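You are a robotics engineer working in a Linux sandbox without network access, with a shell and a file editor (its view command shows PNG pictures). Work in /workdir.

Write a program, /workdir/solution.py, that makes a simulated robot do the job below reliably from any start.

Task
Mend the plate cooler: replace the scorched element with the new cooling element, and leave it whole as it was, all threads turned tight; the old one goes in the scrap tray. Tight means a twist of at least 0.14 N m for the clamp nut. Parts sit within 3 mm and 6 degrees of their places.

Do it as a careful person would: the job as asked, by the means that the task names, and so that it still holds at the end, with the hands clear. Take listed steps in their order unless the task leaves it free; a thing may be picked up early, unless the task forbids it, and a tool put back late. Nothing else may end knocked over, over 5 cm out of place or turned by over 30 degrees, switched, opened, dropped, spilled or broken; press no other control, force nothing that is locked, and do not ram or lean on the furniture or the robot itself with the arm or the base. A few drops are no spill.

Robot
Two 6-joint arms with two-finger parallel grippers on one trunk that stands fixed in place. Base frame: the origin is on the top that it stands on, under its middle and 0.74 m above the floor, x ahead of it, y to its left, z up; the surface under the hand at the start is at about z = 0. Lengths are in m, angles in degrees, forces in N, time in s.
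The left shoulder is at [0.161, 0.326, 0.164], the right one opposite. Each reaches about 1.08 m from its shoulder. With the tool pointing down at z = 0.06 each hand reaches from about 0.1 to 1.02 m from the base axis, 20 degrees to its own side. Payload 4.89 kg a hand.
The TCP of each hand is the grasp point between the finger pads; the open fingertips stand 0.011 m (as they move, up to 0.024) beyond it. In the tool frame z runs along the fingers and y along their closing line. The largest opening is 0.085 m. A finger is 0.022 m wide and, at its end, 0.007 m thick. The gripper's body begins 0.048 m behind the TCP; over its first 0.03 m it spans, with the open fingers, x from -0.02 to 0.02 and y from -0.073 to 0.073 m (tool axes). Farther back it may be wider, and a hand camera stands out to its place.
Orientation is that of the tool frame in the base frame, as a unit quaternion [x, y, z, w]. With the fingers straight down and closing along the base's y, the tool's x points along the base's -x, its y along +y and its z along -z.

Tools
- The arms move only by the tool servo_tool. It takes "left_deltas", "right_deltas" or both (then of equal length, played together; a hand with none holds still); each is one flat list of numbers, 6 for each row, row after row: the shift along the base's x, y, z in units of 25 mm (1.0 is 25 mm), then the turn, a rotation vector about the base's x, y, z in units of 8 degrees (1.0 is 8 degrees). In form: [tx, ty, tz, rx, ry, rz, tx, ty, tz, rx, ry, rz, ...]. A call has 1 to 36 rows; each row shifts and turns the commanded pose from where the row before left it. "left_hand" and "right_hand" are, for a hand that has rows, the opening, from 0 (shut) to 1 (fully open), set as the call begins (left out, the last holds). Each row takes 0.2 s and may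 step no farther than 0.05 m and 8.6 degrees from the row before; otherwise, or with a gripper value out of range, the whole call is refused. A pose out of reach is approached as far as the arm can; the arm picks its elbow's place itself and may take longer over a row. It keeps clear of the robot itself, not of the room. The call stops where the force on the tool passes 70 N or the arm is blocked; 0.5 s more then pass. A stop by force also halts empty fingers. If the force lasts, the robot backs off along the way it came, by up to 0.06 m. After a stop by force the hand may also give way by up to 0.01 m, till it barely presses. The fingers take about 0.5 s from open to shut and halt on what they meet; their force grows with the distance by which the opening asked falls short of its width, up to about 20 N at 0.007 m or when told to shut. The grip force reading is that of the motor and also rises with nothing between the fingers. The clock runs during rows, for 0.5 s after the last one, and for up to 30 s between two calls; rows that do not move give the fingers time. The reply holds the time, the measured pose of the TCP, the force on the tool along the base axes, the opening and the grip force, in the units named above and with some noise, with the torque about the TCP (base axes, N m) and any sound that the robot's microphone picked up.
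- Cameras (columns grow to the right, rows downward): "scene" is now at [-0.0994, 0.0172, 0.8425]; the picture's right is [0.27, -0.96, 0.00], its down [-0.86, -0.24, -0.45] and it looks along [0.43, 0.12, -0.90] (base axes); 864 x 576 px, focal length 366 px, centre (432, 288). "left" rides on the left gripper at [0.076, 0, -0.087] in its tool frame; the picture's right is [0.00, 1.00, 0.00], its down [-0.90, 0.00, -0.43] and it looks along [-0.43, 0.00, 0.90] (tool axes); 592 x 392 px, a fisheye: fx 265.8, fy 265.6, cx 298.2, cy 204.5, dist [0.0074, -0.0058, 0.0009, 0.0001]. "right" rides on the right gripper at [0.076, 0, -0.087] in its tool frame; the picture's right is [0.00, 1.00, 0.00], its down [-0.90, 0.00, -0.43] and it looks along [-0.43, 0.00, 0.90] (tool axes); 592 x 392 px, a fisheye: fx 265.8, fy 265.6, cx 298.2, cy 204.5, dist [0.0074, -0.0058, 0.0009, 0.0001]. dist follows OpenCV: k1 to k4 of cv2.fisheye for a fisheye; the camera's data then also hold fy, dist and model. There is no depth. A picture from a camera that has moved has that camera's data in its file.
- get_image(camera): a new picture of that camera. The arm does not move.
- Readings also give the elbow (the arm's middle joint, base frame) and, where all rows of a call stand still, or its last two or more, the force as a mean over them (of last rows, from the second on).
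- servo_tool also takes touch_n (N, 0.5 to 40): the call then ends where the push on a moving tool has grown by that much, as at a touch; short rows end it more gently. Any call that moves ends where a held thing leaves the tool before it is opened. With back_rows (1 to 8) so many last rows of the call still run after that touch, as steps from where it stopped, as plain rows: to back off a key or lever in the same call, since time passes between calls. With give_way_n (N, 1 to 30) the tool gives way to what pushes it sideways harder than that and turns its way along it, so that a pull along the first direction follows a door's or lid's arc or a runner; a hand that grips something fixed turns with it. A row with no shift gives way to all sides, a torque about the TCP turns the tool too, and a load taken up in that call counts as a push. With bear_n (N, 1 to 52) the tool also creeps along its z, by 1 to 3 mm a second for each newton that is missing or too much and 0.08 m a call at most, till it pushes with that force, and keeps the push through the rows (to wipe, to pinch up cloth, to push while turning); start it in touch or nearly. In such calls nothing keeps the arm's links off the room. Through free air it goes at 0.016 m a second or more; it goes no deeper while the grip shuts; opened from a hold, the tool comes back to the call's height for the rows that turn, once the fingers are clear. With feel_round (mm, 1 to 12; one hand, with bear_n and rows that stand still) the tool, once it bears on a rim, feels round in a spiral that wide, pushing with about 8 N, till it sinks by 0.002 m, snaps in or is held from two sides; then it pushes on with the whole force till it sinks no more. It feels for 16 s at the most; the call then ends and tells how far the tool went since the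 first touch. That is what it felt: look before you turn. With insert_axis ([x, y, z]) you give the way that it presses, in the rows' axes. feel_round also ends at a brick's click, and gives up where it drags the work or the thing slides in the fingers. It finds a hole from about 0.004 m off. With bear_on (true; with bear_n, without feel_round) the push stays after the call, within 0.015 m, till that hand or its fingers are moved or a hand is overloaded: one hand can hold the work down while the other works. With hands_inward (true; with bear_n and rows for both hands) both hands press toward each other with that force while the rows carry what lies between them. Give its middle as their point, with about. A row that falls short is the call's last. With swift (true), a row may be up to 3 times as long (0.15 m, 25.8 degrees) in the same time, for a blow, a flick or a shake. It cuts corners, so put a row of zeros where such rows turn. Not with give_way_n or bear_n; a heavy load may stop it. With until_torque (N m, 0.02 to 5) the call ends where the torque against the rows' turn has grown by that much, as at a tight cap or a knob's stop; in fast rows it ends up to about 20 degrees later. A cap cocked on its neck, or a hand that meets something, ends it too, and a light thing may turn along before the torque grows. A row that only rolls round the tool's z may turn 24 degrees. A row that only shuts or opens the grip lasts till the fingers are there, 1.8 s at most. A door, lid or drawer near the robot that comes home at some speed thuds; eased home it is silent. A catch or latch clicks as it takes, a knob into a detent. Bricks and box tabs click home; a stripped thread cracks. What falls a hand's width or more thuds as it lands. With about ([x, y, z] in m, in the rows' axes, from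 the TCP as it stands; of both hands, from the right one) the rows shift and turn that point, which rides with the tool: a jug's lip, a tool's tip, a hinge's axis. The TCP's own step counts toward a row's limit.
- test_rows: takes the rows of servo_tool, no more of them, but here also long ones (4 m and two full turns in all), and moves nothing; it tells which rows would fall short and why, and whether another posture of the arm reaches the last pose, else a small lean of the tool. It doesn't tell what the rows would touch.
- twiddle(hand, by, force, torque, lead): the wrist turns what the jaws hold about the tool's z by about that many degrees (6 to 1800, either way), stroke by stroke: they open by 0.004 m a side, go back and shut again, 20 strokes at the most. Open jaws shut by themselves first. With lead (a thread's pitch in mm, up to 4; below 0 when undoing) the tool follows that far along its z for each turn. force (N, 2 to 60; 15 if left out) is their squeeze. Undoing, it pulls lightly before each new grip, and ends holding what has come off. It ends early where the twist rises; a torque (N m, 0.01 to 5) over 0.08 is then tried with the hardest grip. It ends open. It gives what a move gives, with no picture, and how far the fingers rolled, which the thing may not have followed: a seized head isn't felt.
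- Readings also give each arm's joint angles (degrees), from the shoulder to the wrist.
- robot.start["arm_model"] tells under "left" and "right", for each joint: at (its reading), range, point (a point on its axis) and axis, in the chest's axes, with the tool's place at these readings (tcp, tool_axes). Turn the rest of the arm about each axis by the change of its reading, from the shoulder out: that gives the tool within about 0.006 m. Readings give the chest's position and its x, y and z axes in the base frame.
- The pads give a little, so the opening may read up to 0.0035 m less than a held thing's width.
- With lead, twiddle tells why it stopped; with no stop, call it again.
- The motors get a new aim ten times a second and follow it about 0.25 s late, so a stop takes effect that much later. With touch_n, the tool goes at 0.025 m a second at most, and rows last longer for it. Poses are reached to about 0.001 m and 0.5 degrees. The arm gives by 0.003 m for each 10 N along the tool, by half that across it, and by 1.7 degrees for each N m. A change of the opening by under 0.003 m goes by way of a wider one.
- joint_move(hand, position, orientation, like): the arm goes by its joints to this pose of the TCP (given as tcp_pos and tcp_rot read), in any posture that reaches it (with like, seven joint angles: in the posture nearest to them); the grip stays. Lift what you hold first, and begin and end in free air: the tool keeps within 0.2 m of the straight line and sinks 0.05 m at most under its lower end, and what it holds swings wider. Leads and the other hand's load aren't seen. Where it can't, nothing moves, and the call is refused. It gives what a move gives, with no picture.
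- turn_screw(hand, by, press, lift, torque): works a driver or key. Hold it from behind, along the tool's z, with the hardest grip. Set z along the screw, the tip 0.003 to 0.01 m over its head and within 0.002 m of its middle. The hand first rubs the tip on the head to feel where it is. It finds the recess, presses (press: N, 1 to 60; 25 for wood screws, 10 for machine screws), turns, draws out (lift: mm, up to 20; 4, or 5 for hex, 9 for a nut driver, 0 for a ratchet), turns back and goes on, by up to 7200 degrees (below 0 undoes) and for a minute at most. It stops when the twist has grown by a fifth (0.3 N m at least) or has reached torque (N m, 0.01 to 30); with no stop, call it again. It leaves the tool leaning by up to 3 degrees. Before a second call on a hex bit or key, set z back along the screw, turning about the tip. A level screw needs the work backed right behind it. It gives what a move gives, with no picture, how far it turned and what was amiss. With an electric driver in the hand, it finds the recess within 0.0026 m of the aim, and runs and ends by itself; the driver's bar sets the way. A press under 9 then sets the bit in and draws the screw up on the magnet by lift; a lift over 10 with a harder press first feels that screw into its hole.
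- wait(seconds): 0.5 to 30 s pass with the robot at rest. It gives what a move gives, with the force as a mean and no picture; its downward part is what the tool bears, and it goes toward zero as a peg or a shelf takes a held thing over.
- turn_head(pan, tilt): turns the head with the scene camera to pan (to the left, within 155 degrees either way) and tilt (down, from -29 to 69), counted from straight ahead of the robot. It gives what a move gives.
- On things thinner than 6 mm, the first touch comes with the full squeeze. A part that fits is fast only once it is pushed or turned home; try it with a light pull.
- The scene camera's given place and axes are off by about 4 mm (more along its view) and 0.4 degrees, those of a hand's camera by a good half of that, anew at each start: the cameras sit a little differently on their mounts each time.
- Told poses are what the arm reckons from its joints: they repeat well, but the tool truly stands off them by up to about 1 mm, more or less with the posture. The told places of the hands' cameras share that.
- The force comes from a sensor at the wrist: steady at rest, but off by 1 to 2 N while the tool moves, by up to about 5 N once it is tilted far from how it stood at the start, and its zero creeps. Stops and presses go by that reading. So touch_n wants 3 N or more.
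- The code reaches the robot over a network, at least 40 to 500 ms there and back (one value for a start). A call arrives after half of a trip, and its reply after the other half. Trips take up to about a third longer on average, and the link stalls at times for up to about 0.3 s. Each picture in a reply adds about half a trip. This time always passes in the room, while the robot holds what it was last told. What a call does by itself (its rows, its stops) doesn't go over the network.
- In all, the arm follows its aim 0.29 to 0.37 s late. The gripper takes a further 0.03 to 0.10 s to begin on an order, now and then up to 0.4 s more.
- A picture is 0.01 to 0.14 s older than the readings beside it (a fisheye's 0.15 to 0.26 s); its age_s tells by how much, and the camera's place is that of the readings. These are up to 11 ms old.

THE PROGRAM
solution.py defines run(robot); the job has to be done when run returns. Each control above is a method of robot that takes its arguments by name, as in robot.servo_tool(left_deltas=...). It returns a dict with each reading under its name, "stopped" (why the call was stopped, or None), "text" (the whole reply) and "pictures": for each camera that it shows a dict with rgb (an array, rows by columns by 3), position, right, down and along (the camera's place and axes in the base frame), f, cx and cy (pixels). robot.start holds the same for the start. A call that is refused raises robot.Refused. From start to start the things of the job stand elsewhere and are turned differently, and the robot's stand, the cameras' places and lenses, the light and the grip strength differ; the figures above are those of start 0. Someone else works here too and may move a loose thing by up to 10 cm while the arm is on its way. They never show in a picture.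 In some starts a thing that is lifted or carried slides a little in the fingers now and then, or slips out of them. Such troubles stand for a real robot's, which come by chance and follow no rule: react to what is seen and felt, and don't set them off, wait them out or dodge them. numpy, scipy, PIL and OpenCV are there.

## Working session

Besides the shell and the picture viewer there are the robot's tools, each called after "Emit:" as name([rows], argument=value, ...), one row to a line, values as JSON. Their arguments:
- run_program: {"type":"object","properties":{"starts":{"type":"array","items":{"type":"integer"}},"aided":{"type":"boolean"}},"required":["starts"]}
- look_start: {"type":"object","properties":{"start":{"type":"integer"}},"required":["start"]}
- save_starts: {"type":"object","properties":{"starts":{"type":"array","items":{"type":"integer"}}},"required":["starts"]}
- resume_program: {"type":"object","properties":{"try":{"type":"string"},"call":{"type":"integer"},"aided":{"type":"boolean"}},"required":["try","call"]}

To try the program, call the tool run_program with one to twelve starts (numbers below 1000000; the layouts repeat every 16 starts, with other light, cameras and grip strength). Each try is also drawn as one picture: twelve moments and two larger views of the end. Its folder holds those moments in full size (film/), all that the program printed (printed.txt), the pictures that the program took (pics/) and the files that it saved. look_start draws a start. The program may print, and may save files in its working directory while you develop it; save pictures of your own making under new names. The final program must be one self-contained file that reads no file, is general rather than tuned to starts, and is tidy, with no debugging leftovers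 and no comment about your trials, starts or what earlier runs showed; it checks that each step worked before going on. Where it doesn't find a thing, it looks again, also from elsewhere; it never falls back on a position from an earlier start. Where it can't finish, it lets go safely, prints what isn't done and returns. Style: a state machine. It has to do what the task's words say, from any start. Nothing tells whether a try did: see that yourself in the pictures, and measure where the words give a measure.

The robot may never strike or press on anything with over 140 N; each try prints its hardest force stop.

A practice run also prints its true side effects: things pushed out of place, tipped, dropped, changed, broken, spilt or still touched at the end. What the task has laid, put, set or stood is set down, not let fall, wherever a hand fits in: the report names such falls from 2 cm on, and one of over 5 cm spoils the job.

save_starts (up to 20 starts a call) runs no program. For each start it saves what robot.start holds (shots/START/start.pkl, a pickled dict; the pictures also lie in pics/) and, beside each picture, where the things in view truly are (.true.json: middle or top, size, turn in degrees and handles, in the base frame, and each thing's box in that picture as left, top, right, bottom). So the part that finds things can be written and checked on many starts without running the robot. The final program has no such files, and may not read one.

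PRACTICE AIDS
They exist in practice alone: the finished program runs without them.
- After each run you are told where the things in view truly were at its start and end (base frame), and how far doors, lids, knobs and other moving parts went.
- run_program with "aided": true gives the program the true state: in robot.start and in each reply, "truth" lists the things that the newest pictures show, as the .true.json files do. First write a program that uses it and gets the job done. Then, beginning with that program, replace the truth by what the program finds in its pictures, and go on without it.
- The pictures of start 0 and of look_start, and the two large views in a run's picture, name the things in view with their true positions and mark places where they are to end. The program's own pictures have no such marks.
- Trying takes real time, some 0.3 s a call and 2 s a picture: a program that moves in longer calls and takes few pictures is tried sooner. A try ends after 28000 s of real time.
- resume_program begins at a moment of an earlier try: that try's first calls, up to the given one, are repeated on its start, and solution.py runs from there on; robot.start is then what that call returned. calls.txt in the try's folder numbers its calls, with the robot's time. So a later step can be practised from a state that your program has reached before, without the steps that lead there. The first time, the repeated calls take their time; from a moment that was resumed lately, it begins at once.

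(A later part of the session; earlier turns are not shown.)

```bash
cd /workdir && cp -r src src_v3 && cat build.sh drops.sh && wc -l src/*.py && cat src/c_job.py
```

```text
#!/bin/bash
cd /workdir
if [ "$1" = final ]; then cat src/a_vision.py src/b_arm.py src/c_job.py > solution.py; else cat src/a_vision.py src/b_arm.py src/c_job.py src/z_debug.py > solution.py; fi
python -c "import ast;ast.parse(open('solution.py').read())" && python -c "import solution" && wc -l solution.py
#!/bin/bash
# dev build with N random practice drops
cd /workdir; ./build.sh
cat >> solution.py <<P

_DROPS = lambda rng: [(int(left), str(rng.choice(['up', 'carry', 'carry', 'down'])), float(rng.uniform(0.1, 0.9))) for left in rng.choice(${2:-np.arange(1, 17)}, $1, replace=False)]
P
  601 src/a_vision.py
  249 src/b_arm.py
  695 src/c_job.py
  139 src/z_debug.py
 1684 total


# ---------------------------------------------------------------- the board

TRAVEL = 0.147              # the TCP above the board where a held part clears the whole cooler
OVERVIEW = 0.27
BOARD_AHEAD = 0.21          # from the cooler's middle to the board's far edge, behind which the leaflet stands


class Board:
    """A map of how high things stand above the board."""
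    CELL = 3 * MM
    CLUTTER = 9 * MM        # the height taken for whatever is not bare board

    def __init__(self, picture, cooler):
        rgb, clear, self.places = picture.plan(pose_at(cooler, cooler[2]), 0.45, self.CELL)
        bare = cv2.medianBlur((colour_mask(cv2.blur(rgb, (3, 3)), "board") & clear).astype(np.uint8), 3)
        self.floor, self.ground = cooler[2], np.where(bare, 0, self.CLUTTER)
        self.ground[self.places[..., 0] > cooler[0] + BOARD_AHEAD + 0.02] = TRAVEL
        self.ground[np.linalg.norm(self.places, axis=-1) < 0.17] = 1.0      # the robot's trunk

    def cells(self, points):
        return (points[:, :2] - self.places[0, 0]) / self.CELL

    def footprint(self, corners):
        return patch(self.cells(corners)[:, ::-1], self.ground.shape) > 0

    def avoid(self, corners):
        self.ground = np.maximum(self.ground, self.CLUTTER * self.footprint(corners))

    def heights(self, tray, bodies):
        """The map with the tray and bodies on it, each body given by its corners."""
        heights = np.where(self.footprint(placed(TRAY.body, tray)), 0, self.ground)
        walls = [placed(spin("z", side).apply(TRAY_WALL), tray) for side in range(0, 360, 90)]
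        for corners in [placed(TRAY_BOTTOM, tray), *walls, *bodies]:
            heights = np.maximum(heights, max(corners[:, 2].max() - self.floor, MM) * self.footprint(corners))
        return heights

    def depths(self, heights, points):
        """How deep each point lies in what stands on the board."""
        tops = map_coordinates(heights, self.cells(points).T, order=0, mode="nearest")
        return np.maximum(self.floor + tops - points[:, 2], 0)


# ---------------------------------------------------------------- the job

ASIDE = pose_at((0.40, -0.25), 0.33)    # where the right hand leaves the head camera's view free
TRIES = 30                  # states that one step of the plan may take


@dataclass(eq=False)
class Part:
    """Its place is one of: fitted, started (a nut on its thread), hand, tray,
    aside (flat on the board), sighted (lying anywhere else) and astray (to be looked for)."""
    kind: Kind
    place: str
    stud: int = 0           # 1 or -1 for a part that belongs on one stud
    pose: np.ndarray = None  # where it was last known to be loose


class Job:
    """The state machine. Each state does one thing, checks it and returns the next state."""

    def __init__(self, robot):
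        self.robot, self.arm = robot, Arm(robot)
        self.mount, self.board_colour = np.zeros(6), np.ones(3)
        self.cooler = None          # the pose of its underside; its z is the board's
        self.plate_offset = np.zeros(6)
        self.tray = self.board = None
        self.grip = None            # the grasp in which the part is held
        self.failed = []            # poses of the hand in which it has not got hold of the part
        self.cruise = TRAVEL
        self.tries = 0
        self.nuts = [Part(NUT, "fitted", stud) for stud in (-1, 1)]
        stack = self.nuts + [Part(COLLAR, "fitted", stud) for stud in (-1, 1)]
        stack += [Part(kind, "fitted") for kind in (GUARD, FAN, SINK)]
        self.old, self.new = Part(OLD_ELEMENT, "fitted"), Part(NEW_ELEMENT, "astray")
        self.parts = stack + [self.old, self.new]
        self.plan = [(part, "aside") for part in stack] + [(self.old, "tray"), (self.new, "fitted")]
        self.plan += [(part, "fitted") for part in reversed(stack)]

    @property
    def part(self):
        return self.plan[0][0]

    @property
    def floor(self):
        return self.cooler[2]

    def run(self):
        state = self.make_room
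        while state:
            try:
                state = state()
            except Setback as setback:
                print(f"Trying again: {setback}.")
                if isinstance(setback, Slipped):
                    self.arm.load, self.part.place = None, "astray"
                    self.part.pose = pose_at(self.arm.pose, self.floor)
                state = self.next_step if state not in (self.give_up, self.withdraw) else None
            except (Stuck, self.robot.Refused) as trouble:
                print(f"Stopping: {trouble}.")
                state = self.give_up if state not in (self.give_up, self.withdraw) else None

    # ------------------------------------------------------------ getting about

    def travel(self, pose, **options):
        """Bring the hand over everything to a pose."""
        arm, cruise = self.arm, self.floor + self.cruise
        if not arm.load:
            arm.release()
        if arm.aim[2] < cruise - 2 * MM:
            arm.level(cruise, step=0.015)
        arm.move(raised(pose, max(cruise - pose[2], 0)), **options)
        if apart(arm.pose, pose) < 5 * MM and pose[2] < cruise:
            arm.level(pose[2], step=0.02)
        if apart(arm.pose, pose) > 5 * MM:
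            raise FellShort("the hand does not reach the place")

    def hover(self, pose, **options):
        self.travel(raised(pose, self.floor + self.cruise - pose[2]), **options)

    def snapshot(self):
        return Picture(self.robot.get_image(camera="right")["pictures"]["right"], self.mount, self.board_colour)

    def look(self):
        self.arm.weigh_in()
        return self.snapshot()

    def look_down_on(self, xy, yaw, height, **options):
        """A picture with the camera straight above a place, or as near to it as the hand may go."""
        tcp = xy[:2] + turned((CAMERA_BACK, 0), yaw)
        tcp[0] = min(tcp[0], self.cooler[0] + BOARD_AHEAD + 0.05)
        out = tcp - self.arm.axis
        out *= np.clip(np.hypot(*out), 0.35, REACH - 0.03) / np.hypot(*out)
        with suppress(FellShort):
            self.travel(pose_at(self.arm.axis + out, self.floor + height, yaw), **options)
        return self.look()

    def probe(self, face, above=6 * MM, below=6 * MM):
        """Feel with shut fingers for a face that should be at a pose. Gives its height, or None."""
        tips = fingertips(0)
        self.travel(raised(face, tips + above), width=0.0)
        touch = self.arm.touch_down(face[2] + tips - below)
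        return None if touch is None else touch - tips

    # ------------------------------------------------------------ where things are

    def seat(self, part):
        offset = turned((part.stud * STUD_OFFSET,) * 2, self.cooler[3])
        return pose_at(self.cooler[:2] + offset, self.floor + part.kind.seat, self.cooler[3])

    def on_cooler(self, pose):
        return apart(pose, self.cooler) < 0.09

    def others(self, part):
        """The kinds and poses of the cooler's plate and of the other parts, as far as they are known."""
        parts = [(other.kind, self.seat(other) if other.place in ("fitted", "started") else other.pose)
                 for other in self.parts if other is not part and other.place != "astray"]
        return [(PLATE, self.cooler), *parts]

    def heights(self, part):
        """The map of the board with everything but one part on it."""
        studs = [placed(STUD + [stud * STUD_OFFSET, stud * STUD_OFFSET, 0], self.cooler) for stud in (-1, 1)]
        return self.board.heights(self.tray, studs + [placed(kind.body, pose) for kind, pose in self.others(part)])

    def measure_cooler(self):
        """The cooler has play in its frame, so find its plate anew."""
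        for height in (TRAVEL, TRAVEL + 0.04):
            picture = self.look_down_on(self.cooler, self.cooler[3], height)
            plate = fit([picture], PLATE, self.cooler + self.plate_offset)
            if plate.support > PLATE.proof:
                self.cooler = plate.pose - self.plate_offset
                return picture
        raise Setback("the cooler's plate does not lie as it did")

    def outlooks(self, near):
        """Places and pictures of them: first a given one, then others all over the board."""
        yield near[:2], self.look_down_on(near[:2] - (0.03, 0), 0, OVERVIEW - 0.05, width=0.0)
        for offset in ((0, 0), (0, 0.22), (0, -0.22), (0.13, 0.12), (0.13, -0.12), (-0.1, 0.12), (-0.1, -0.12)):
            place = self.cooler[:2] + offset
            yield place, self.look_down_on(place - (0.04, 0), 0, OVERVIEW)

    def find_tray(self):
        if self.tray is not None and self.see_tray(self.tray):
            return
        for place, picture in self.outlooks(self.cooler if self.tray is None else self.tray):
            if any(self.arm.reaches(rough) and self.see_tray(rough)
                   for rough in picture.search(TRAY, place, 0.35, self.floor)[:2]):
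                return
        raise Stuck("the scrap tray is not to be found")

    def see_tray(self, near):
        """Look from above for the tray's rim near a place. Gives the picture if it is there."""
        picture = self.look_down_on(near, self.cooler[3], 0.17)
        for rough in picture.search(TRAY, near, 0.15, self.floor):
            tray = fit([picture], TRAY, rough, range(6))
            if tray.support > TRAY.proof and abs(tray.pose[2] - self.floor) < 0.025:
                self.tray = tray.pose
                return picture
        return None

    def tray_is_filled(self):
        picture = self.see_tray(self.tray)
        return bool(picture) and picture.share("orange", raised(self.tray, TRAY_FLOOR), 0.04) < 0.9

    def clues(self, part):
        """Lines on which the middle of a missing part may lie, each from the board up, and how far off it may be."""
        kind, levels = part.kind, self.floor + np.array([[0.01 * level + 3 * MM] for level in range(12)])
        last = self.cooler if part.pose is None else part.pose
        at_last, at_cooler = (np.hstack([np.tile(pose[:2], (len(levels), 1)), levels]) for pose in (last, self.cooler))
        likely = [(at_cooler[2:], 0.022 if kind.symmetry else 0.05), (at_last, 0.05)] if part.pose is not None else []
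        if likely and apart(last, self.cooler) < 0.04:
            yield likely.pop(0)
        tried = []
        for place, picture in self.outlooks(last):
            ground = np.array([*place, self.floor + kind.height / 2])
            for middle in sorted(sightings(picture, kind, ground, 0.25, self.others(part)), key=self.on_cooler):
                handy = middle[0] < self.cooler[0] + BOARD_AHEAD and apart(middle, self.arm.axis) < REACH + 0.04
                if handy and all(apart(middle, other) > 0.012 for other in tried):
                    tried.append(middle)
                    yield picture.behind(middle, levels), 0.022
            while likely:
                yield likely.pop()

    def examine(self, part, line, radius):
        """Look from four sides for a part near a line. Gives its best fit, or None."""
        kind, high = part.kind, apart(line[-1], self.cooler) < 0.06 and apart(line[len(line) // 2], self.cooler) < 0.06
        middle = line[-3 if high else 1]
        pictures = [self.look_down_on(middle[:2] + offset, 0, 0.22 if high else self.cruise, width=0.0)
                    for offset in ((-0.01, -0.07), (-0.075, 0), (-0.01, 0.07), (0.02, 0))]
        found = locate(pictures, kind, line, radius, self.others(part), self.floor)
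        if found and not kind.symmetry and not 20 < tilt(found.pose) < 160:
            middle = kind.middle(found.pose)
            found.pose = kind.lying(middle, spin("x", 180 * (kind is NUT and shows_boss(pictures, middle))))
        return found

    def note(self, part, pose):
        """Note where a part has been seen."""
        part.pose, part.place = pose, "sighted"
        if tilt(pose) < 4:
            part.pose = part.kind.lying(part.kind.middle(pose), spin("z", pose[3]))
            if abs(part.pose[2] - self.floor) < 2 * MM and not self.on_cooler(pose):
                part.pose[2], part.place = self.floor, "aside"

    def feel_on_cooler(self, part):
        """Feel for a flat part that has dropped onto the cooler. Tells whether it is there."""
        seat = self.seat(part)
        lowest = raised(seat, 3 * MM)
        top = self.probe(lowest, above=self.floor + self.cruise - fingertips(0) - lowest[2], below=0)
        if top is not None:
            part.pose, part.place = pose_at(seat, max(top - part.kind.height, seat[2]), seat[3]), "sighted"
        return top is not None

    def find(self, part):
        """Follow the clues till the part is clearly seen or felt; failing that, take the best likeness."""
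        may_be_felt = part.kind.symmetry and part.pose is not None and apart(part.pose, self.cooler) < 0.06
        likenesses = []
        for line, radius in self.clues(part):
            found = self.examine(part, line, radius)
            if found and found.support > part.kind.proof:
                return self.note(part, found.pose)
            if may_be_felt and self.feel_on_cooler(part):
                return
            may_be_felt = False
            if found and found.support > 0.75 * part.kind.proof:
                vain_tries = sum(apart(hand, found.pose) < 0.03 for hand in self.failed)
                likenesses.append((found.support - 0.05 * vain_tries, found.pose))
        if not likenesses:
            raise Stuck(f"the {part.kind.name} is not to be found")
        self.note(part, max(likenesses, key=lambda likeness: likeness[0])[1])

    # ------------------------------------------------------------ room for the hand

    def hindrance(self, kind, hand, heights):
        """A measure of what is in the way of the hand at a pose, and of how awkward that pose is."""
        hand[3] = nearest(hand[3], self.arm.middle_yaw(hand), 360)
        hindrance = self.board.depths(heights, placed(hand_points(kind), hand)).sum() / MM
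        hindrance += tilt(hand) / 10 + abs(hand[3] - self.cooler[3]) / 200
        return hindrance if self.arm.reaches(hand) else np.inf

    def best_grasp(self, kind, pose, heights):
        """The least hindered way to grasp a part, and that hindrance."""
        def cost(grasp):
            repeats = sum(np.all(abs(grasp.hand - hand) < [0.01] * 3 + [20, 12, 12]) for hand in self.failed)
< truncated lines 303-385 >
...  def survey(self):
        """Map the board, and find the scrap tray and the new element."""
        board = Board(self.look_down_on(self.cooler[:2] - (0.02, 0), 0, OVERVIEW + 0.03), self.cooler)
        self.find_tray()
        self.find(self.new)
        self.board = board
        return self.next_step

    # ------------------------------------------------------------ states: the plan

    def next_step(self):
        while self.plan and self.part.place == self.plan[0][1]:
            print(f"{self.part.kind.name}: {self.part.place}")
            self.plan.pop(0)
            self.tries, self.cruise = 0, TRAVEL
        self.tries += 1
        if self.tries > TRIES:
            raise Stuck("the same step has failed again and again")
        if self.board is None:
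            return self.find_cooler
        if not self.plan:
            return self.inspect
        part, goal = self.plan[0]
        if part.place == "hand" and (goal == "aside" or not self.grip.snug):
            return self.lay_aside
        if part.place == "hand":
            return self.scrap if goal == "tray" else self.start_nut if part.kind is NUT else self.fit_on
        if part.place == "fitted":
            return self.unscrew if part.kind is NUT else self.lift_off
        return {"started": self.run_down, "astray": self.search}.get(part.place, self.pick_up)

    def search(self):
        self.cruise = TRAVEL + 0.025
        self.find(self.part)
        return self.next_step

    # ------------------------------------------------------------ states: taking parts

    def go_round(self, kind, pose, grasp, width):
        """Bring the open fingers down round a part."""
        down = -(attitude(grasp.hand) * spin("y", -grasp.pitch)).apply(UP)
        start = grasp.hand - [*down * (np.ptp(placed(kind.body, pose) @ down) + 4 * MM), 0, 0, 0]
        if grasp.snug:
            self.travel(start, width=width)
        else:
            self.hover(start, width=width)
            self.arm.weigh_in()
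            if self.arm.touch_down(start[2], force=5):
                raise Setback(f"the hand met something on its way to the {kind.name}")
        if self.arm.move(grasp.hand, step=5 * MM, touch_n=6):
            if (grasp.hand - self.arm.pose)[:3] @ down > (2 * MM if grasp.snug else kind.height / 2):
                raise Setback(f"the fingers met something on their way round the {kind.name}")
            self.arm.level(self.arm.z + MM)

    def take(self, pose, grasp):
        """The fingers are shut on the part, which lies at the pose. Lift it clear of everything."""
        arm, kind = self.arm, self.part.kind
        middle = attitude(arm.pose).inv().apply(kind.middle(pose) - arm.pose[:3]) * [1, 0, 1]
        grasp.inside, grasp.hand = kind.lying(middle, attitude(grasp.inside)), arm.pose
        if grasp.snug:
            arm.stay()
            grasp.picture = self.snapshot()
        self.grip, arm.load, self.part.place = grasp, kind, "hand"
        level = pose_of(arm.aim[:3], attitude(arm.aim) * spin("y", -grasp.pitch))
        if tilt(level) > 4:
            rise = 1.4 * kind.half * np.sin(np.radians(tilt(level)))
            arm.move(pitched(arm.aim[:3] + UP * rise, nearest(level[3], arm.aim[3], 360), grasp.pitch),
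                     step=2 * MM, give_way_n=3)
        if self.on_cooler(pose) and not self.draw_off():
            arm.touch_down(grasp.hand[2])
            arm.release()
            self.part.place, self.part.pose = "astray", pose
            raise Setback(f"the {kind.name} is caught on the cooler")
        self.failed = []

    def draw_off(self):
        """Lift the held part off the studs without lifting the cooler. Tells whether it has come free."""
        arm, levels = self.arm, [self.arm.z]
        while arm.level(self.floor + self.cruise, step=5 * MM, touch_n=3.5):
            arm.stay(5, give_way_n=1.5)
            levels.append(arm.z)
            if len(levels) > 3 and levels[-1] < levels[-4] + 2 * MM:
                return False
        return True

    def unscrew(self):
        arm, part = self.arm, self.part
        self.measure_cooler()
        nut = self.seat(part)
        nut[2] = part.pose[2] if part.place == "sighted" else nut[2]
        nut[3], high = arm.yaw_limits(nut)
        self.go_round(NUT, nut, plain_grasp(NUT, nut), room_for(NUT))
        for _ in range(12):
            arm.grasp(NUT)
            arm.roll_to(high)
            if not self.thread_holds():
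                loose = pose_at(arm.pose, arm.z - NUT.hold, high)
                self.take(loose, plain_grasp(NUT, loose))
                return self.next_step
            nut[2] += PITCH * (high - nut[3]) / 360
            arm.level(nut[2] + NUT.hold)
            arm.roll_to(nut[3], wait=1, width=2 * NUT.half + 10 * MM)
        raise Setback("the nut does not come off")

    def thread_holds(self):
        """Draw the held nut up, a little at a time, till its thread is felt to hold it."""
        for _ in range(3):
            self.arm.level(self.arm.aim[2] + 2 * MM, settle=3)
            if self.arm.force[2] < -1.7:
                return True
        return False

    def lift_off(self):
        part, kind = self.part, self.part.kind
        if part is self.old:
            self.find_tray()
        self.measure_cooler()
        part.pose, part.place = self.seat(part), "astray"
        grasp = plain_grasp(kind, part.pose)
        self.go_round(kind, part.pose, grasp, room_for(kind))
        self.arm.grasp(kind)
        self.take(part.pose, grasp)
        return self.next_step

    def pick_up(self):
        part, kind = self.part, self.part.kind
        if kind is NUT and apart(part.pose, self.seat(part)) < 3 * MM and tilt(part.pose) < 10:
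            return self.unscrew
        heights, sighted, part.place = self.heights(part), part.place == "sighted", "astray"
        grasp, hindrance = self.best_grasp(kind, part.pose, heights)
        if hindrance == np.inf:
            raise Stuck(f"the {kind.name} lies out of reach")
        self.failed.append(grasp.hand.copy())
        grasp.snug &= not self.on_cooler(part.pose)
        if grasp.snug:
            grasp = self.confirm(part, grasp.hand[3], sighted)
        roomy = kind.symmetry and apart(part.pose, self.cooler) < 0.02
        self.go_round(kind, part.pose, grasp, FULL_OPENING if roomy else room_for(kind))
        self.arm.grasp(kind)
        self.take(part.pose, grasp)
        return self.next_step

    def confirm(self, part, yaw, feel):
        """Measure a part that lies flat, its height by touch if need be. Gives the grasp nearest to a yaw."""
        kind = part.kind
        if feel:
            top = self.probe(pose_at(part.pose, part.pose[2] + kind.height, yaw), below=3 * MM)
            if top is None:
                raise Setback(f"the {kind.name} is not felt where it was seen")
            part.pose[2] = top - kind.height
        height = TRAVEL if kind.symmetry else 0.1
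        self.travel(pose_at(part.pose, self.floor + height, yaw), width=room_for(kind))
        picture = self.look()
        found = fit([picture], kind, fit([picture], kind, part.pose).pose)
        if found.support < kind.proof or picture.cover(kind, found.pose) < 0.4:
            raise Setback(f"the {kind.name} does not lie where it did")
        part.pose = found.pose
        part.pose[3] = nearest(found.pose[3], yaw, kind.symmetry) if kind.symmetry else yaw
        return plain_grasp(kind, part.pose)

    # ------------------------------------------------------------ states: putting parts down

    def set_down(self, hand, leeway):
        """Lower the held part toward a pose of the hand till it is borne, and let go."""
        self.travel(raised(hand, leeway))
        if self.arm.touch_down(hand[2] - 0.015) is None:
            raise Setback(f"nothing bears the {self.part.kind.name}")
        self.part.pose = carried(self.grip.inside, hand)
        self.arm.release()

    def lay_aside(self):
        part, kind, grip = self.part, self.part.kind, self.grip
        heights = self.heights(part)
        spot = self.bare_spot(kind, heights)

        def cost(hand):
            return self.hindrance(kind, hand, heights) + self.best_grasp(kind, carried(grip.inside, hand), heights)[1]

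        hand = min((grip.resting(kind, spot + [0, 0, 0, yaw, 0, 0]) for yaw in (0, 90, 180, 270)), key=cost)
        try:
            if grip.snug:
                self.hover(hand)
                beside = spot - [*turned((kind.half / 2, 0), hand[3]), 0, 0, 0, 0]
                if self.look().share("board", beside, kind.half) < 0.8:
                    raise Setback("something lies on the spot")
            self.set_down(hand, 0.012 if grip.snug else 0.03)
        except Setback as setback:
            if not isinstance(setback, Slipped):
                self.board.avoid(placed(kind.body, spot))
            raise
        part.place = "aside" if grip.snug else "astray"
        return self.next_step

    def scrap(self):
        if not self.see_tray(self.tray):
            self.lay_aside()
            self.find_tray()
            return self.next_step
        floor = pose_at(self.tray, self.tray[2] + TRAY_FLOOR, self.cooler[3])
        self.set_down(self.grip.resting(OLD_ELEMENT, floor), 0.025)
        self.old.place = "astray"
        if self.tray_is_filled():
            self.old.place = "tray"
        return self.next_step

    # ------------------------------------------------------------ states: fitting parts

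    def bring_over(self, yaw, rim):
        """Bring the held part over its seat, just above a rim. Gives the pose of the hand with the part home."""
        kind, seat = self.part.kind, self.seat(self.part)
        home = self.grip.resting(kind, pose_at(seat, seat[2], yaw))
        above = raised(home, self.floor + rim + 6 * MM - seat[2])
        if kind is NEW_ELEMENT:     # it cannot be made out against the white plate
            self.hover(home + [*turned((0.06, 0), yaw), 0, 0, 0, 0])
        else:
            self.travel(above)
        moved = slide(self.grip.picture, self.look(), kind, carried(self.grip.inside, self.grip.hand))
        if moved > 1.2 and self.tries < TRIES / 2:
            self.grip.snug = False
            raise Setback(f"the {kind.name} has slid in the fingers")
        if kind is NEW_ELEMENT:
            self.travel(above)
        return home

    def feel_for_hole(self):
        self.arm.stay(3, bear_n=6, feel_round=3)

    def fit_on(self):
        arm, part, kind = self.arm, self.part, self.part.kind
        home = self.bring_over(self.cooler[3], kind.seat + kind.height if kind is NEW_ELEMENT else STUD_TOP)[2]
        arm.touch_down(home - 3 * MM, force=4)
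        if arm.z > home + 1.5 * MM:
            self.feel_for_hole()
            arm.touch_down(home - 3 * MM, force=4)
        if arm.z > home + 3 * MM:
            self.grip.snug = False
            self.take(carried(self.grip.inside, arm.pose), self.grip)
            raise Setback(f"the {kind.name} does not go home")
        arm.release()
        part.pose, part.place = self.seat(part), "astray"
        self.check_seat(part)
        return self.next_step

    def check_seat(self, part):
        """Take a part as fitted if its top is at the right height or, for a collar, if it is seen on its stud."""
        kind, top = part.kind, raised(self.seat(part), part.kind.height)
        felt = top[2] if kind is COLLAR else self.probe(top)
        picture = self.measure_cooler()
        seen = kind is not COLLAR or picture.cover(kind, self.seat(part)) >= 0.3
        if felt is None or abs(felt - top[2]) > 1.5 * MM or not seen:
            raise Setback(f"the {kind.name} does not sit well")
        part.place = "fitted"

    def start_nut(self):
        """Set the nut on its stud and turn it till a pull shows that the thread has taken it."""
        arm = self.arm
        low, high = arm.yaw_limits(self.seat(self.part))
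        on_rim = self.bring_over(high, STUD_TOP)[2] + STUD_TOP - NUT.seat
        arm.touch_down(on_rim - 8 * MM)
        if arm.z > on_rim - 1.3 * MM:
            self.feel_for_hole()
        for _ in range(3):
            z = arm.z
            arm.level(z - MM)
            arm.roll_to(low, until_torque=0.08)
            if self.thread_holds():
                arm.level(z - MM)
                arm.load, self.part.place = None, "started"
                return self.next_step
            arm.roll_to(high)
            arm.touch_down(on_rim - 8 * MM)
        self.grip.snug = False
        raise Setback("the nut does not take the thread")

    def run_down(self):
        """Turn a started nut down in long, light strokes, then tight."""
        arm, part, seat = self.arm, self.part, self.seat(self.part)
        low, high = arm.yaw_limits(seat)
        if apart(arm.pose, seat) > 3 * MM or arm.z > seat[2] + NUT.hold + 8 * MM:
            nut = pose_at(seat, seat[2] + 2 * MM, high)
            self.go_round(NUT, nut, plain_grasp(NUT, nut), room_for(NUT))
        for _ in range(9):
            arm.roll_to(high, wait=1, width=2 * NUT.half + 10 * MM)
            arm.move(pose_at(seat, max(arm.aim[2] - PITCH * (high - low) / 360, seat[2] + NUT.hold), high))
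            arm.grasp(NUT, width=2 * NUT.half - 3.7 * MM)
            if arm.roll_to(low, until_torque=0.08):
                break
        part.pose, part.place = seat, "astray"
        if not any(arm.tighten() for _ in range(4)):
            raise Setback("the nut does not get tight")
        self.check_seat(part)
        return self.next_step

    # ------------------------------------------------------------ states: the end

    def inspect(self):
        """Try both nuts once more and see that the scorched element still lies in the tray."""
        for nut in map(self.seat, self.nuts):
            self.go_round(NUT, nut, plain_grasp(NUT, nut), room_for(NUT))
            if not any(self.arm.tighten() for _ in range(2)):
                raise Setback("a nut is not tight")
        self.find_tray()
        if not self.tray_is_filled():
            self.old.place = "astray"
            self.plan.append((self.old, "tray"))
            raise Setback("the scorched element is not in the tray")
        print("The cooler is mended.")
        return self.withdraw

    def give_up(self):
        doings = {"aside": "take off the", "tray": "scrap the", "fitted": "fit the"}
        left = [f"{doings[goal]} {part.kind.name}" for part, goal in self.plan]
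        print("Not done:", ", ".join(left + ["the last check"]) + ".")
        if self.arm.load:
            try:
                self.lay_aside()
            except (Setback, Stuck):
                self.arm.load = None
                self.arm.touch_down(self.floor)
        return self.withdraw

    def withdraw(self):
        self.arm.release()
        self.arm.level(max(self.arm.z, OVERVIEW), step=0.015)


def run(robot):
    Job(robot).run()
```

```bash
cd /workdir && sed -n 295,392p src/c_job.py
```

```text
        handy &= np.linalg.norm(self.board.places - self.arm.axis, axis=-1) < REACH - 0.04
        wish = (0.14, -0.25) if self.grip.rest != self.grip.pitch or self.grip.upright < 1 else (0, 0)
        for margins, back in (((17, 25), 0.03), ((12, 15), 0.06), ((6, 9), 0.09)):
            room = np.array([kind.half, room_for(kind) / 2]) + MM * np.array(margins)
            cells = 2 * np.ceil((room if self.grip.snug else room[[1, 1]]) / Board.CELL).astype(int) + 1
            fits = cv2.erode((heights == 0).astype(np.uint8), np.ones(cells, np.uint8), borderValue=0) > 0
            fits &= handy & (offset[..., 0] > -back)
            if fits.any():
                closest = np.linalg.norm(offset[fits] - wish, axis=-1).argmin()
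                return pose_at(self.board.places[fits][closest], self.floor, self.cooler[3])
        raise Stuck(f"there is no room for the {kind.name} on the board")

    # ------------------------------------------------------------ states: getting ready

    def make_room(self):
        if swing_left_arm_back(self.robot)["stopped"]:
            raise Stuck("the left arm cannot make room")
        return self.find_cooler

    def find_cooler(self):
        """Look for the blue guard with the head camera, and from above for its two red nuts."""
        middle = pose_at((0.4, 0.1), 0.0)
        for pan, nod in ((20, 65), (0, 55), (45, 55), (-30, 55)):
            self.arm.level(ASIDE[2])
            self.arm.move(ASIDE, width=0.0)
            self.robot.turn_head(pan=pan, tilt=nod)
            shot = self.robot.get_image(camera="scene")["pictures"]["scene"]
            scene = Picture(shot, board=Picture(shot).usual_colour(middle, 0.3))
            for rough in scene.search(GUARD, middle, 0.55, GUARD.seat):
                if scene.share("red", rough, 0.06) > 0.01 and self.arm.reaches(rough) and self.see_cooler(rough):
                    return self.calibrate
        raise Stuck("the cooler is not to be found")

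    def see_cooler(self, rough):
        self.cooler, self.board_colour = pose_at(rough, 0.0), np.ones(3)
        self.board_colour = self.look_down_on(rough, 0, OVERVIEW).usual_colour(self.cooler, 0.13)
        picture = self.snapshot()
        for pose in picture.search(GUARD, rough, 0.06, rough[2]):
            guard = fit([picture], GUARD, pose, (0, 1, 2, 3))
            floor = guard.pose[2] - GUARD.seat
            nuts = picture.search(NUT, guard.pose, 0.045, floor + NUT.seat)
            if guard.support > GUARD.proof and len(nuts) == 2:
                yaw = nearest(guard.pose[3], bearing(nuts[0] - nuts[1]) - 45, 90)
                self.cooler = pose_at(guard.pose, floor, nearest(yaw, 0, 180))
                return True
        return False

    def calibrate(self):
        """Find the hand camera's true place from views of the cooler, and the guard's height by touch."""
        guard, pictures, poses = raised(self.cooler, GUARD.seat), [], []
        views = [(0, (-0.02, side), 0.19) for side in (0.1, -0.1)]
        views += [(yaw, offset, height) for yaw in (-90, 0, 90, 180)
                  for offset, height in (((0, 0), 0.155), ((-0.08, 0), 0.21))]
        for yaw, offset, height in views:
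            picture = self.look_down_on(guard[:2] + turned(offset, yaw), yaw, height)
            for rough in picture.search(GUARD, guard, 0.02, guard[2])[:1]:
                found = fit([picture], GUARD, pose_at(rough, guard[2], guard[3]), (0, 1, 2, 3))
                if found.support > GUARD.proof:
                    pictures.append(picture)
                    poses.append(found.pose)
        if len(pictures) < 7:
            raise Setback("the guard was not seen from all sides")
        top = self.probe(raised(np.mean(poses, axis=0), GUARD.height), above=14 * MM, below=14 * MM)
        if top is None:
            raise Setback("the guard was not felt")
        mount, cooler, miss = fit_mount(pictures, poses, top)
        if miss > 0.4:
            raise Setback("the views of the cooler do not agree")
        self.mount, self.cooler, self.plate_offset = mount, cooler, np.zeros(6)
        self.measure_cooler()
        self.cooler, self.plate_offset = cooler, self.cooler - cooler
        return self.survey

    def survey(self):
        """Map the board, and find the scrap tray and the new element."""
        board = Board(self.look_down_on(self.cooler[:2] - (0.02, 0), 0, OVERVIEW + 0.03), self.cooler)
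        self.find_tray()
        self.find(self.new)
        self.board = board
        return self.next_step

    # ------------------------------------------------------------ states: the plan

    def next_step(self):
        while self.plan and self.part.place == self.plan[0][1]:
            print(f"{self.part.kind.name}: {self.part.place}")
            self.plan.pop(0)
            self.tries, self.cruise = 0, TRAVEL
        self.tries += 1
        if self.tries > TRIES:
            raise Stuck("the same step has failed again and again")
        if self.board is None:
            return self.find_cooler
        if not self.plan:
            return self.inspect
        part, goal = self.plan[0]
        if part.place == "hand" and (goal == "aside" or not self.grip.snug):
            return self.lay_aside
```

```bash
cd /workdir && cat src/b_arm.py
```

```text
# ---------------------------------------------------------------- the hand

FULL_OPENING = 85.3 * MM
FINGER_HALF = 11 * MM       # half of a finger's width
CAMERA_BACK = 76 * MM       # the hand camera rides this far toward the hand's -x
WRIST = 0.242               # above the TCP
PITCHES = [(0, 0), (20, 20), (-20, -20), (35, 35), (-35, -35), (-35, 55), (55, -35)]    # to grasp, to set down


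def fingertips(width):
    """How far the fingertips stand beyond the TCP at an opening."""
    return MM * np.interp(width / MM, [21.5, 40.5, 59.2, 85.3], [23.6, 22.2, 18.5, 10.4])


def room_for(kind):
    """The opening with which the fingers go round a part."""
    return 2 * kind.half + 13 * MM


@cache
def hand_points(kind):
    """Points on the outside of the hand, in its own frame, as it shuts on a part."""
    outer, tips = room_for(kind) / 2, fingertips(room_for(kind))
    finger = [(kind.half + 3 * MM, -fingertips(2 * kind.half)), (outer + 7 * MM, -tips), (outer + 25 * MM, 0.01)]
    body = [(outer + 25 * MM, 0.045), (0.073, 0.045), (0.073, 0.08)]
    points = []
    for half, outline in ((FINGER_HALF, finger), (0.02, body)):
        outline = np.vstack([np.linspace(*ends, 5) for ends in zip(outline, outline[1:])])
        points += [(x, side * y, z) for x in np.linspace(-half, half, 5) for side in (-1, 1) for y, z in outline]
    palm = [(x, y, z) for x in (-0.017, 0.017) for y in np.linspace(-0.04, 0.04, 9) for z in (0.04, 0.06, 0.08)]
    camera = [(-x, y, 0.065) for x in np.linspace(0.05, 0.1, 6) for y in np.linspace(-0.025, 0.025, 6)]
    wrist = [(*turned((0.045, 0), angle), z) for angle in range(0, 360, 30) for z in (0.09, 0.12, 0.16, 0.24)]
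    return np.array(points + palm + camera + wrist)


@dataclass
class Grasp:
    hand: np.ndarray        # the pose of the hand
    inside: np.ndarray      # the pose of the part in the hand's frame
    pitch: float = 0.0      # of the hand toward the part's lowest face
    rest: float = 0.0       # the pitch with which the part is to be set down
    upright: int = 1        # how the part then lies: 1 right way up, 0 on its side, -1 upside down
    snug: bool = True       # the part is held just as it has to be for fitting
    picture: Picture = None  # taken as the fingers shut

    def resting(self, kind, spot):
        """The pose of the hand that sets the part down on a spot, with the spot's yaw."""
        hand = pitched(np.zeros(3), spot[3], self.rest)
        corners = placed(kind.body, carried(self.inside, hand))
        hand[:3] = spot[:3] - [*kind.middle(carried(self.inside, hand))[:2], corners[:, 2].min()]
        return hand


def plain_grasp(kind, pose):
    return Grasp(raised(pose, kind.hold), pose_at((0, 0), -kind.hold))


def grasps(kind, pose):
    """Ways to grasp a part, however it lies."""
    turn, middle = attitude(pose), kind.middle(pose)
    face, gap = turn.apply(UP), kind.hold - fingertips(2 * kind.half)
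    ways = [(pitch, rest, 0) for pitch, rest in PITCHES] + [(0, 0, shift) for shift in (-0.65, 0.65) if kind.symmetry]
    for angle in range(0, 360, 90 if kind.symmetry else 15):
        across = turn.apply([*turned((0, 1), angle), 0])
        up = max((sign * axis for axis in (face, np.cross(across, face)) for sign in (1, -1)), key=lambda way: way[2])
        if up[2] < 0.6:
            continue
        level = Rotation.from_matrix(np.column_stack([np.cross(across, up), across, up]))
        half_x, _, half_z = abs((level.inv() * turn).apply(kind.body - UP * kind.height / 2)).max(axis=0)
        for pitch, rest, shift in ways:
            hand = level * spin("y", pitch)
            dips = gap + FINGER_HALF * abs(np.sin(np.radians([pitch, rest])))
            beyond = min(half_x - dips[1], 4 * MM) if kind.symmetry else 2 * MM
            tips = level.apply([shift * half_x - np.sign(pitch) * beyond, 0, max(dips[0] - half_z, -10 * MM)])
            tcp = tips + hand.apply(UP) * fingertips(2 * kind.half)
            inside = kind.lying(-hand.inv().apply(tcp), hand.inv() * turn)
            upright = round((spin("y", rest) * attitude(inside)).apply(UP)[2])
            snug = pitch == shift == 0 and tilt(pose) < 1 and angle % (kind.symmetry or 15) == 0
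            yield Grasp(pose_of(middle + tcp, hand), inside, pitch, rest,
                        abs(upright) if kind.two_faced else upright, snug)


# ---------------------------------------------------------------- the arm

class Setback(Exception):
    """A step did not work, but may be tried again."""


class Slipped(Setback):
    """The held part has left the fingers."""


class FellShort(Setback):
    """The hand has not got to where it was sent."""


class Stuck(Exception):
    """The job cannot go on."""


FINGERS_DOWN = Rotation.from_quat([0, 1, 0, 0])
ROW_UNITS = np.array([25 * MM] * 3 + [8.0] * 3)
REACH = 0.87                # of the wrist, from the arm's own base axis
WRIST_ASIDE = 0.138         # of the plane in which the upper arm swings


def base_axis(start, side):
    return np.add(start["chest position"], start["arm_model"][side]["point"][0])[:2]


def swing_left_arm_back(robot):
    """Swing the left arm about its base, away from the work."""
    axis, start = base_axis(robot.start, "left"), np.array(robot.start["left_tcp_pos"])
    out = start[:2] - axis
    path = np.linspace([np.hypot(*out), bearing(out), start[2]], [0.42, 135, 0.38], 25)
    poses = [[*(axis + turned((radius, 0), angle)), z, 0, 0, angle] for radius, angle, z in path]
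    return robot.servo_tool(left_deltas=(np.diff(poses, axis=0) / ROW_UNITS).ravel().tolist())


class Arm:
    """The right arm. Its poses are those of the TCP; with no lean, the fingers point straight down."""

    def __init__(self, robot):
        self.robot, self.reading = robot, robot.start
        self.axis = base_axis(robot.start, "right")
        self.load = None        # the kind of thing that it carries
        self.tare = np.zeros(3)
        self.aim = self.pose    # rows are steps from the commanded pose, so that pose is kept track of
        self.target = self.pose

    @property
    def pose(self):
        """The measured pose, with its yaw counted on through the whole range of the wrist."""
        joints = self.reading["right_joint angles"]
        pose = pose_of(self.reading["right_tcp_pos"], Rotation.from_quat(self.reading["right_tcp_rot"]) * FINGERS_DOWN)
        pose[3] = nearest(pose[3], joints[0] - joints[6], 360)
        return pose

    @property
    def z(self):
        return self.reading["right_tcp_pos"][2]

    @property
    def width(self):
        return self.reading["right_opening"]

    @property
    def force(self):
        return self.reading["right_wrist_force"] - self.tare

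    @property
    def gripping(self):
        return self.width > 3 * MM and self.reading["right_gripper_force"] > 2

    def middle_yaw(self, pose):
        """The yaw with which the wrist is in the middle of its range at a place."""
        out = placed(UP * WRIST, pose)[:2] - self.axis
        return bearing(out) - np.degrees(np.arcsin(min(WRIST_ASIDE / np.hypot(*out), 1)))

    def yaw_limits(self, pose):
        return self.middle_yaw(pose) + np.array([-162, 162])

    def reaches(self, pose):
        return (0.3 < apart(placed(UP * WRIST, pose), self.axis) < REACH
                and abs(pose[3] - self.middle_yaw(pose)) < 150 and tilt(pose) < 62)

    def resync(self):
        self.aim = self.pose
        self.target = np.concatenate([self.aim[:4], self.target[4:]])

    def play(self, path, width=None, **options):
        """Go through poses, one row each. Tells whether one of the options ended the rows early."""
        if width is not None:
            options["right_hand"] = min(width / FULL_OPENING, 1.0)
        for first in range(0, len(path), 36):
            poses = [self.aim, *path[first:first + 36]]
            rows = [[*(after[:3] - before[:3]), *(attitude(after) * attitude(before).inv()).as_rotvec(degrees=True)]
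                    for before, after in zip(poses, poses[1:])]
            self.reading = self.robot.servo_tool(right_deltas=(rows / ROW_UNITS).round(6).ravel().tolist(), **options)
            stop = self.reading["stopped"] or ""
            self.reckon(poses[-1], stop, yielding=options.keys() & {"bear_n", "give_way_n"})
            if self.load and self.width < 2 * self.load.half - 5 * MM:
                raise Slipped(f"the {self.load.name} has slipped out of the fingers")
            if stop and options.keys() & {"touch_n", "until_torque", "bear_n", "give_way_n"}:
                return True
            if stop:
                raise Setback(stop)
        return False

    def reckon(self, end, stop, yielding):
        """Work out the commanded pose after a call that was to go to end."""
        pose, shift = self.pose, end[:3] - self.aim[:3]
        if "row's line" in stop and shift.any() and not yielding:
            self.aim = self.aim + (end - self.aim) * ((pose - self.aim)[:3] @ shift) / (shift @ shift)
        elif stop or yielding or np.linalg.norm((end - pose)[:3]) > 8 * MM:
            self.resync()
        elif np.linalg.norm(self.force) < 2 and (self.load or not self.gripping):
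            self.aim = end + 0.4 * (pose - end)
        else:
            self.aim = end

    def stay(self, rows=1, **options):
        return self.play([self.aim] * rows, **options)

    def weigh_in(self):
        """Take the force in free air as its zero."""
        self.stay()
        self.tare = np.array(self.reading["right_wrist_force"])

    def move(self, target, step=0.03, settle=0, **options):
        """Go in a straight line."""
        self.target = np.array(target, float)
        change = self.target - self.aim
        count = int(max(np.linalg.norm(change[:3]) / step, (abs(change[3]) + tilt(change)) / 8)) + 1
        return self.play([*np.linspace(self.aim, self.target, count + 1)[1:], *[self.target] * settle], **options)

    def level(self, z, **options):
        """Go straight up or down to a height."""
        return self.move(raised(self.target, z - self.target[2]), **options)

    def touch_down(self, z, force=3):
        """Go down toward a height till something is met. Gives the height of that touch, or None."""
        return self.z if self.level(z, step=3 * MM, touch_n=force) else None

    def roll_to(self, yaw, wait=0, **options):
        """Turn the hand about its own axis."""
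        self.target[3], angle = yaw, yaw - self.aim[3]
        angles = [0] * wait + [*np.linspace(0, angle, int(abs(angle) / 23.9) + 2)[1:]]
        return self.play([self.aim + [0, 0, 0, step, 0, 0] for step in angles], **options)

    def grasp(self, kind, width=0.0):
        """Shut the fingers and check that they have met something as wide as the kind."""
        self.stay(width=width)
        if not -2.5 * MM < self.width - 2 * kind.half < 1.5 * MM:
            self.stay(width=max(room_for(kind), self.width + 6 * MM))
            raise Setback(f"the fingers did not meet the {kind.name}")

    def release(self):
        self.load = None
        if self.gripping:
            self.stay(width=self.width + 13 * MM)

    def tighten(self):
        """Turn the nut between the fingers on. Tells whether it has become tight."""
        self.reading = self.robot.twiddle(hand="right", by=360, force=20, torque=TIGHT, lead=PITCH / MM)
        self.resync()
        return "torque asked for" in (self.reading["stopped"] or "")
```

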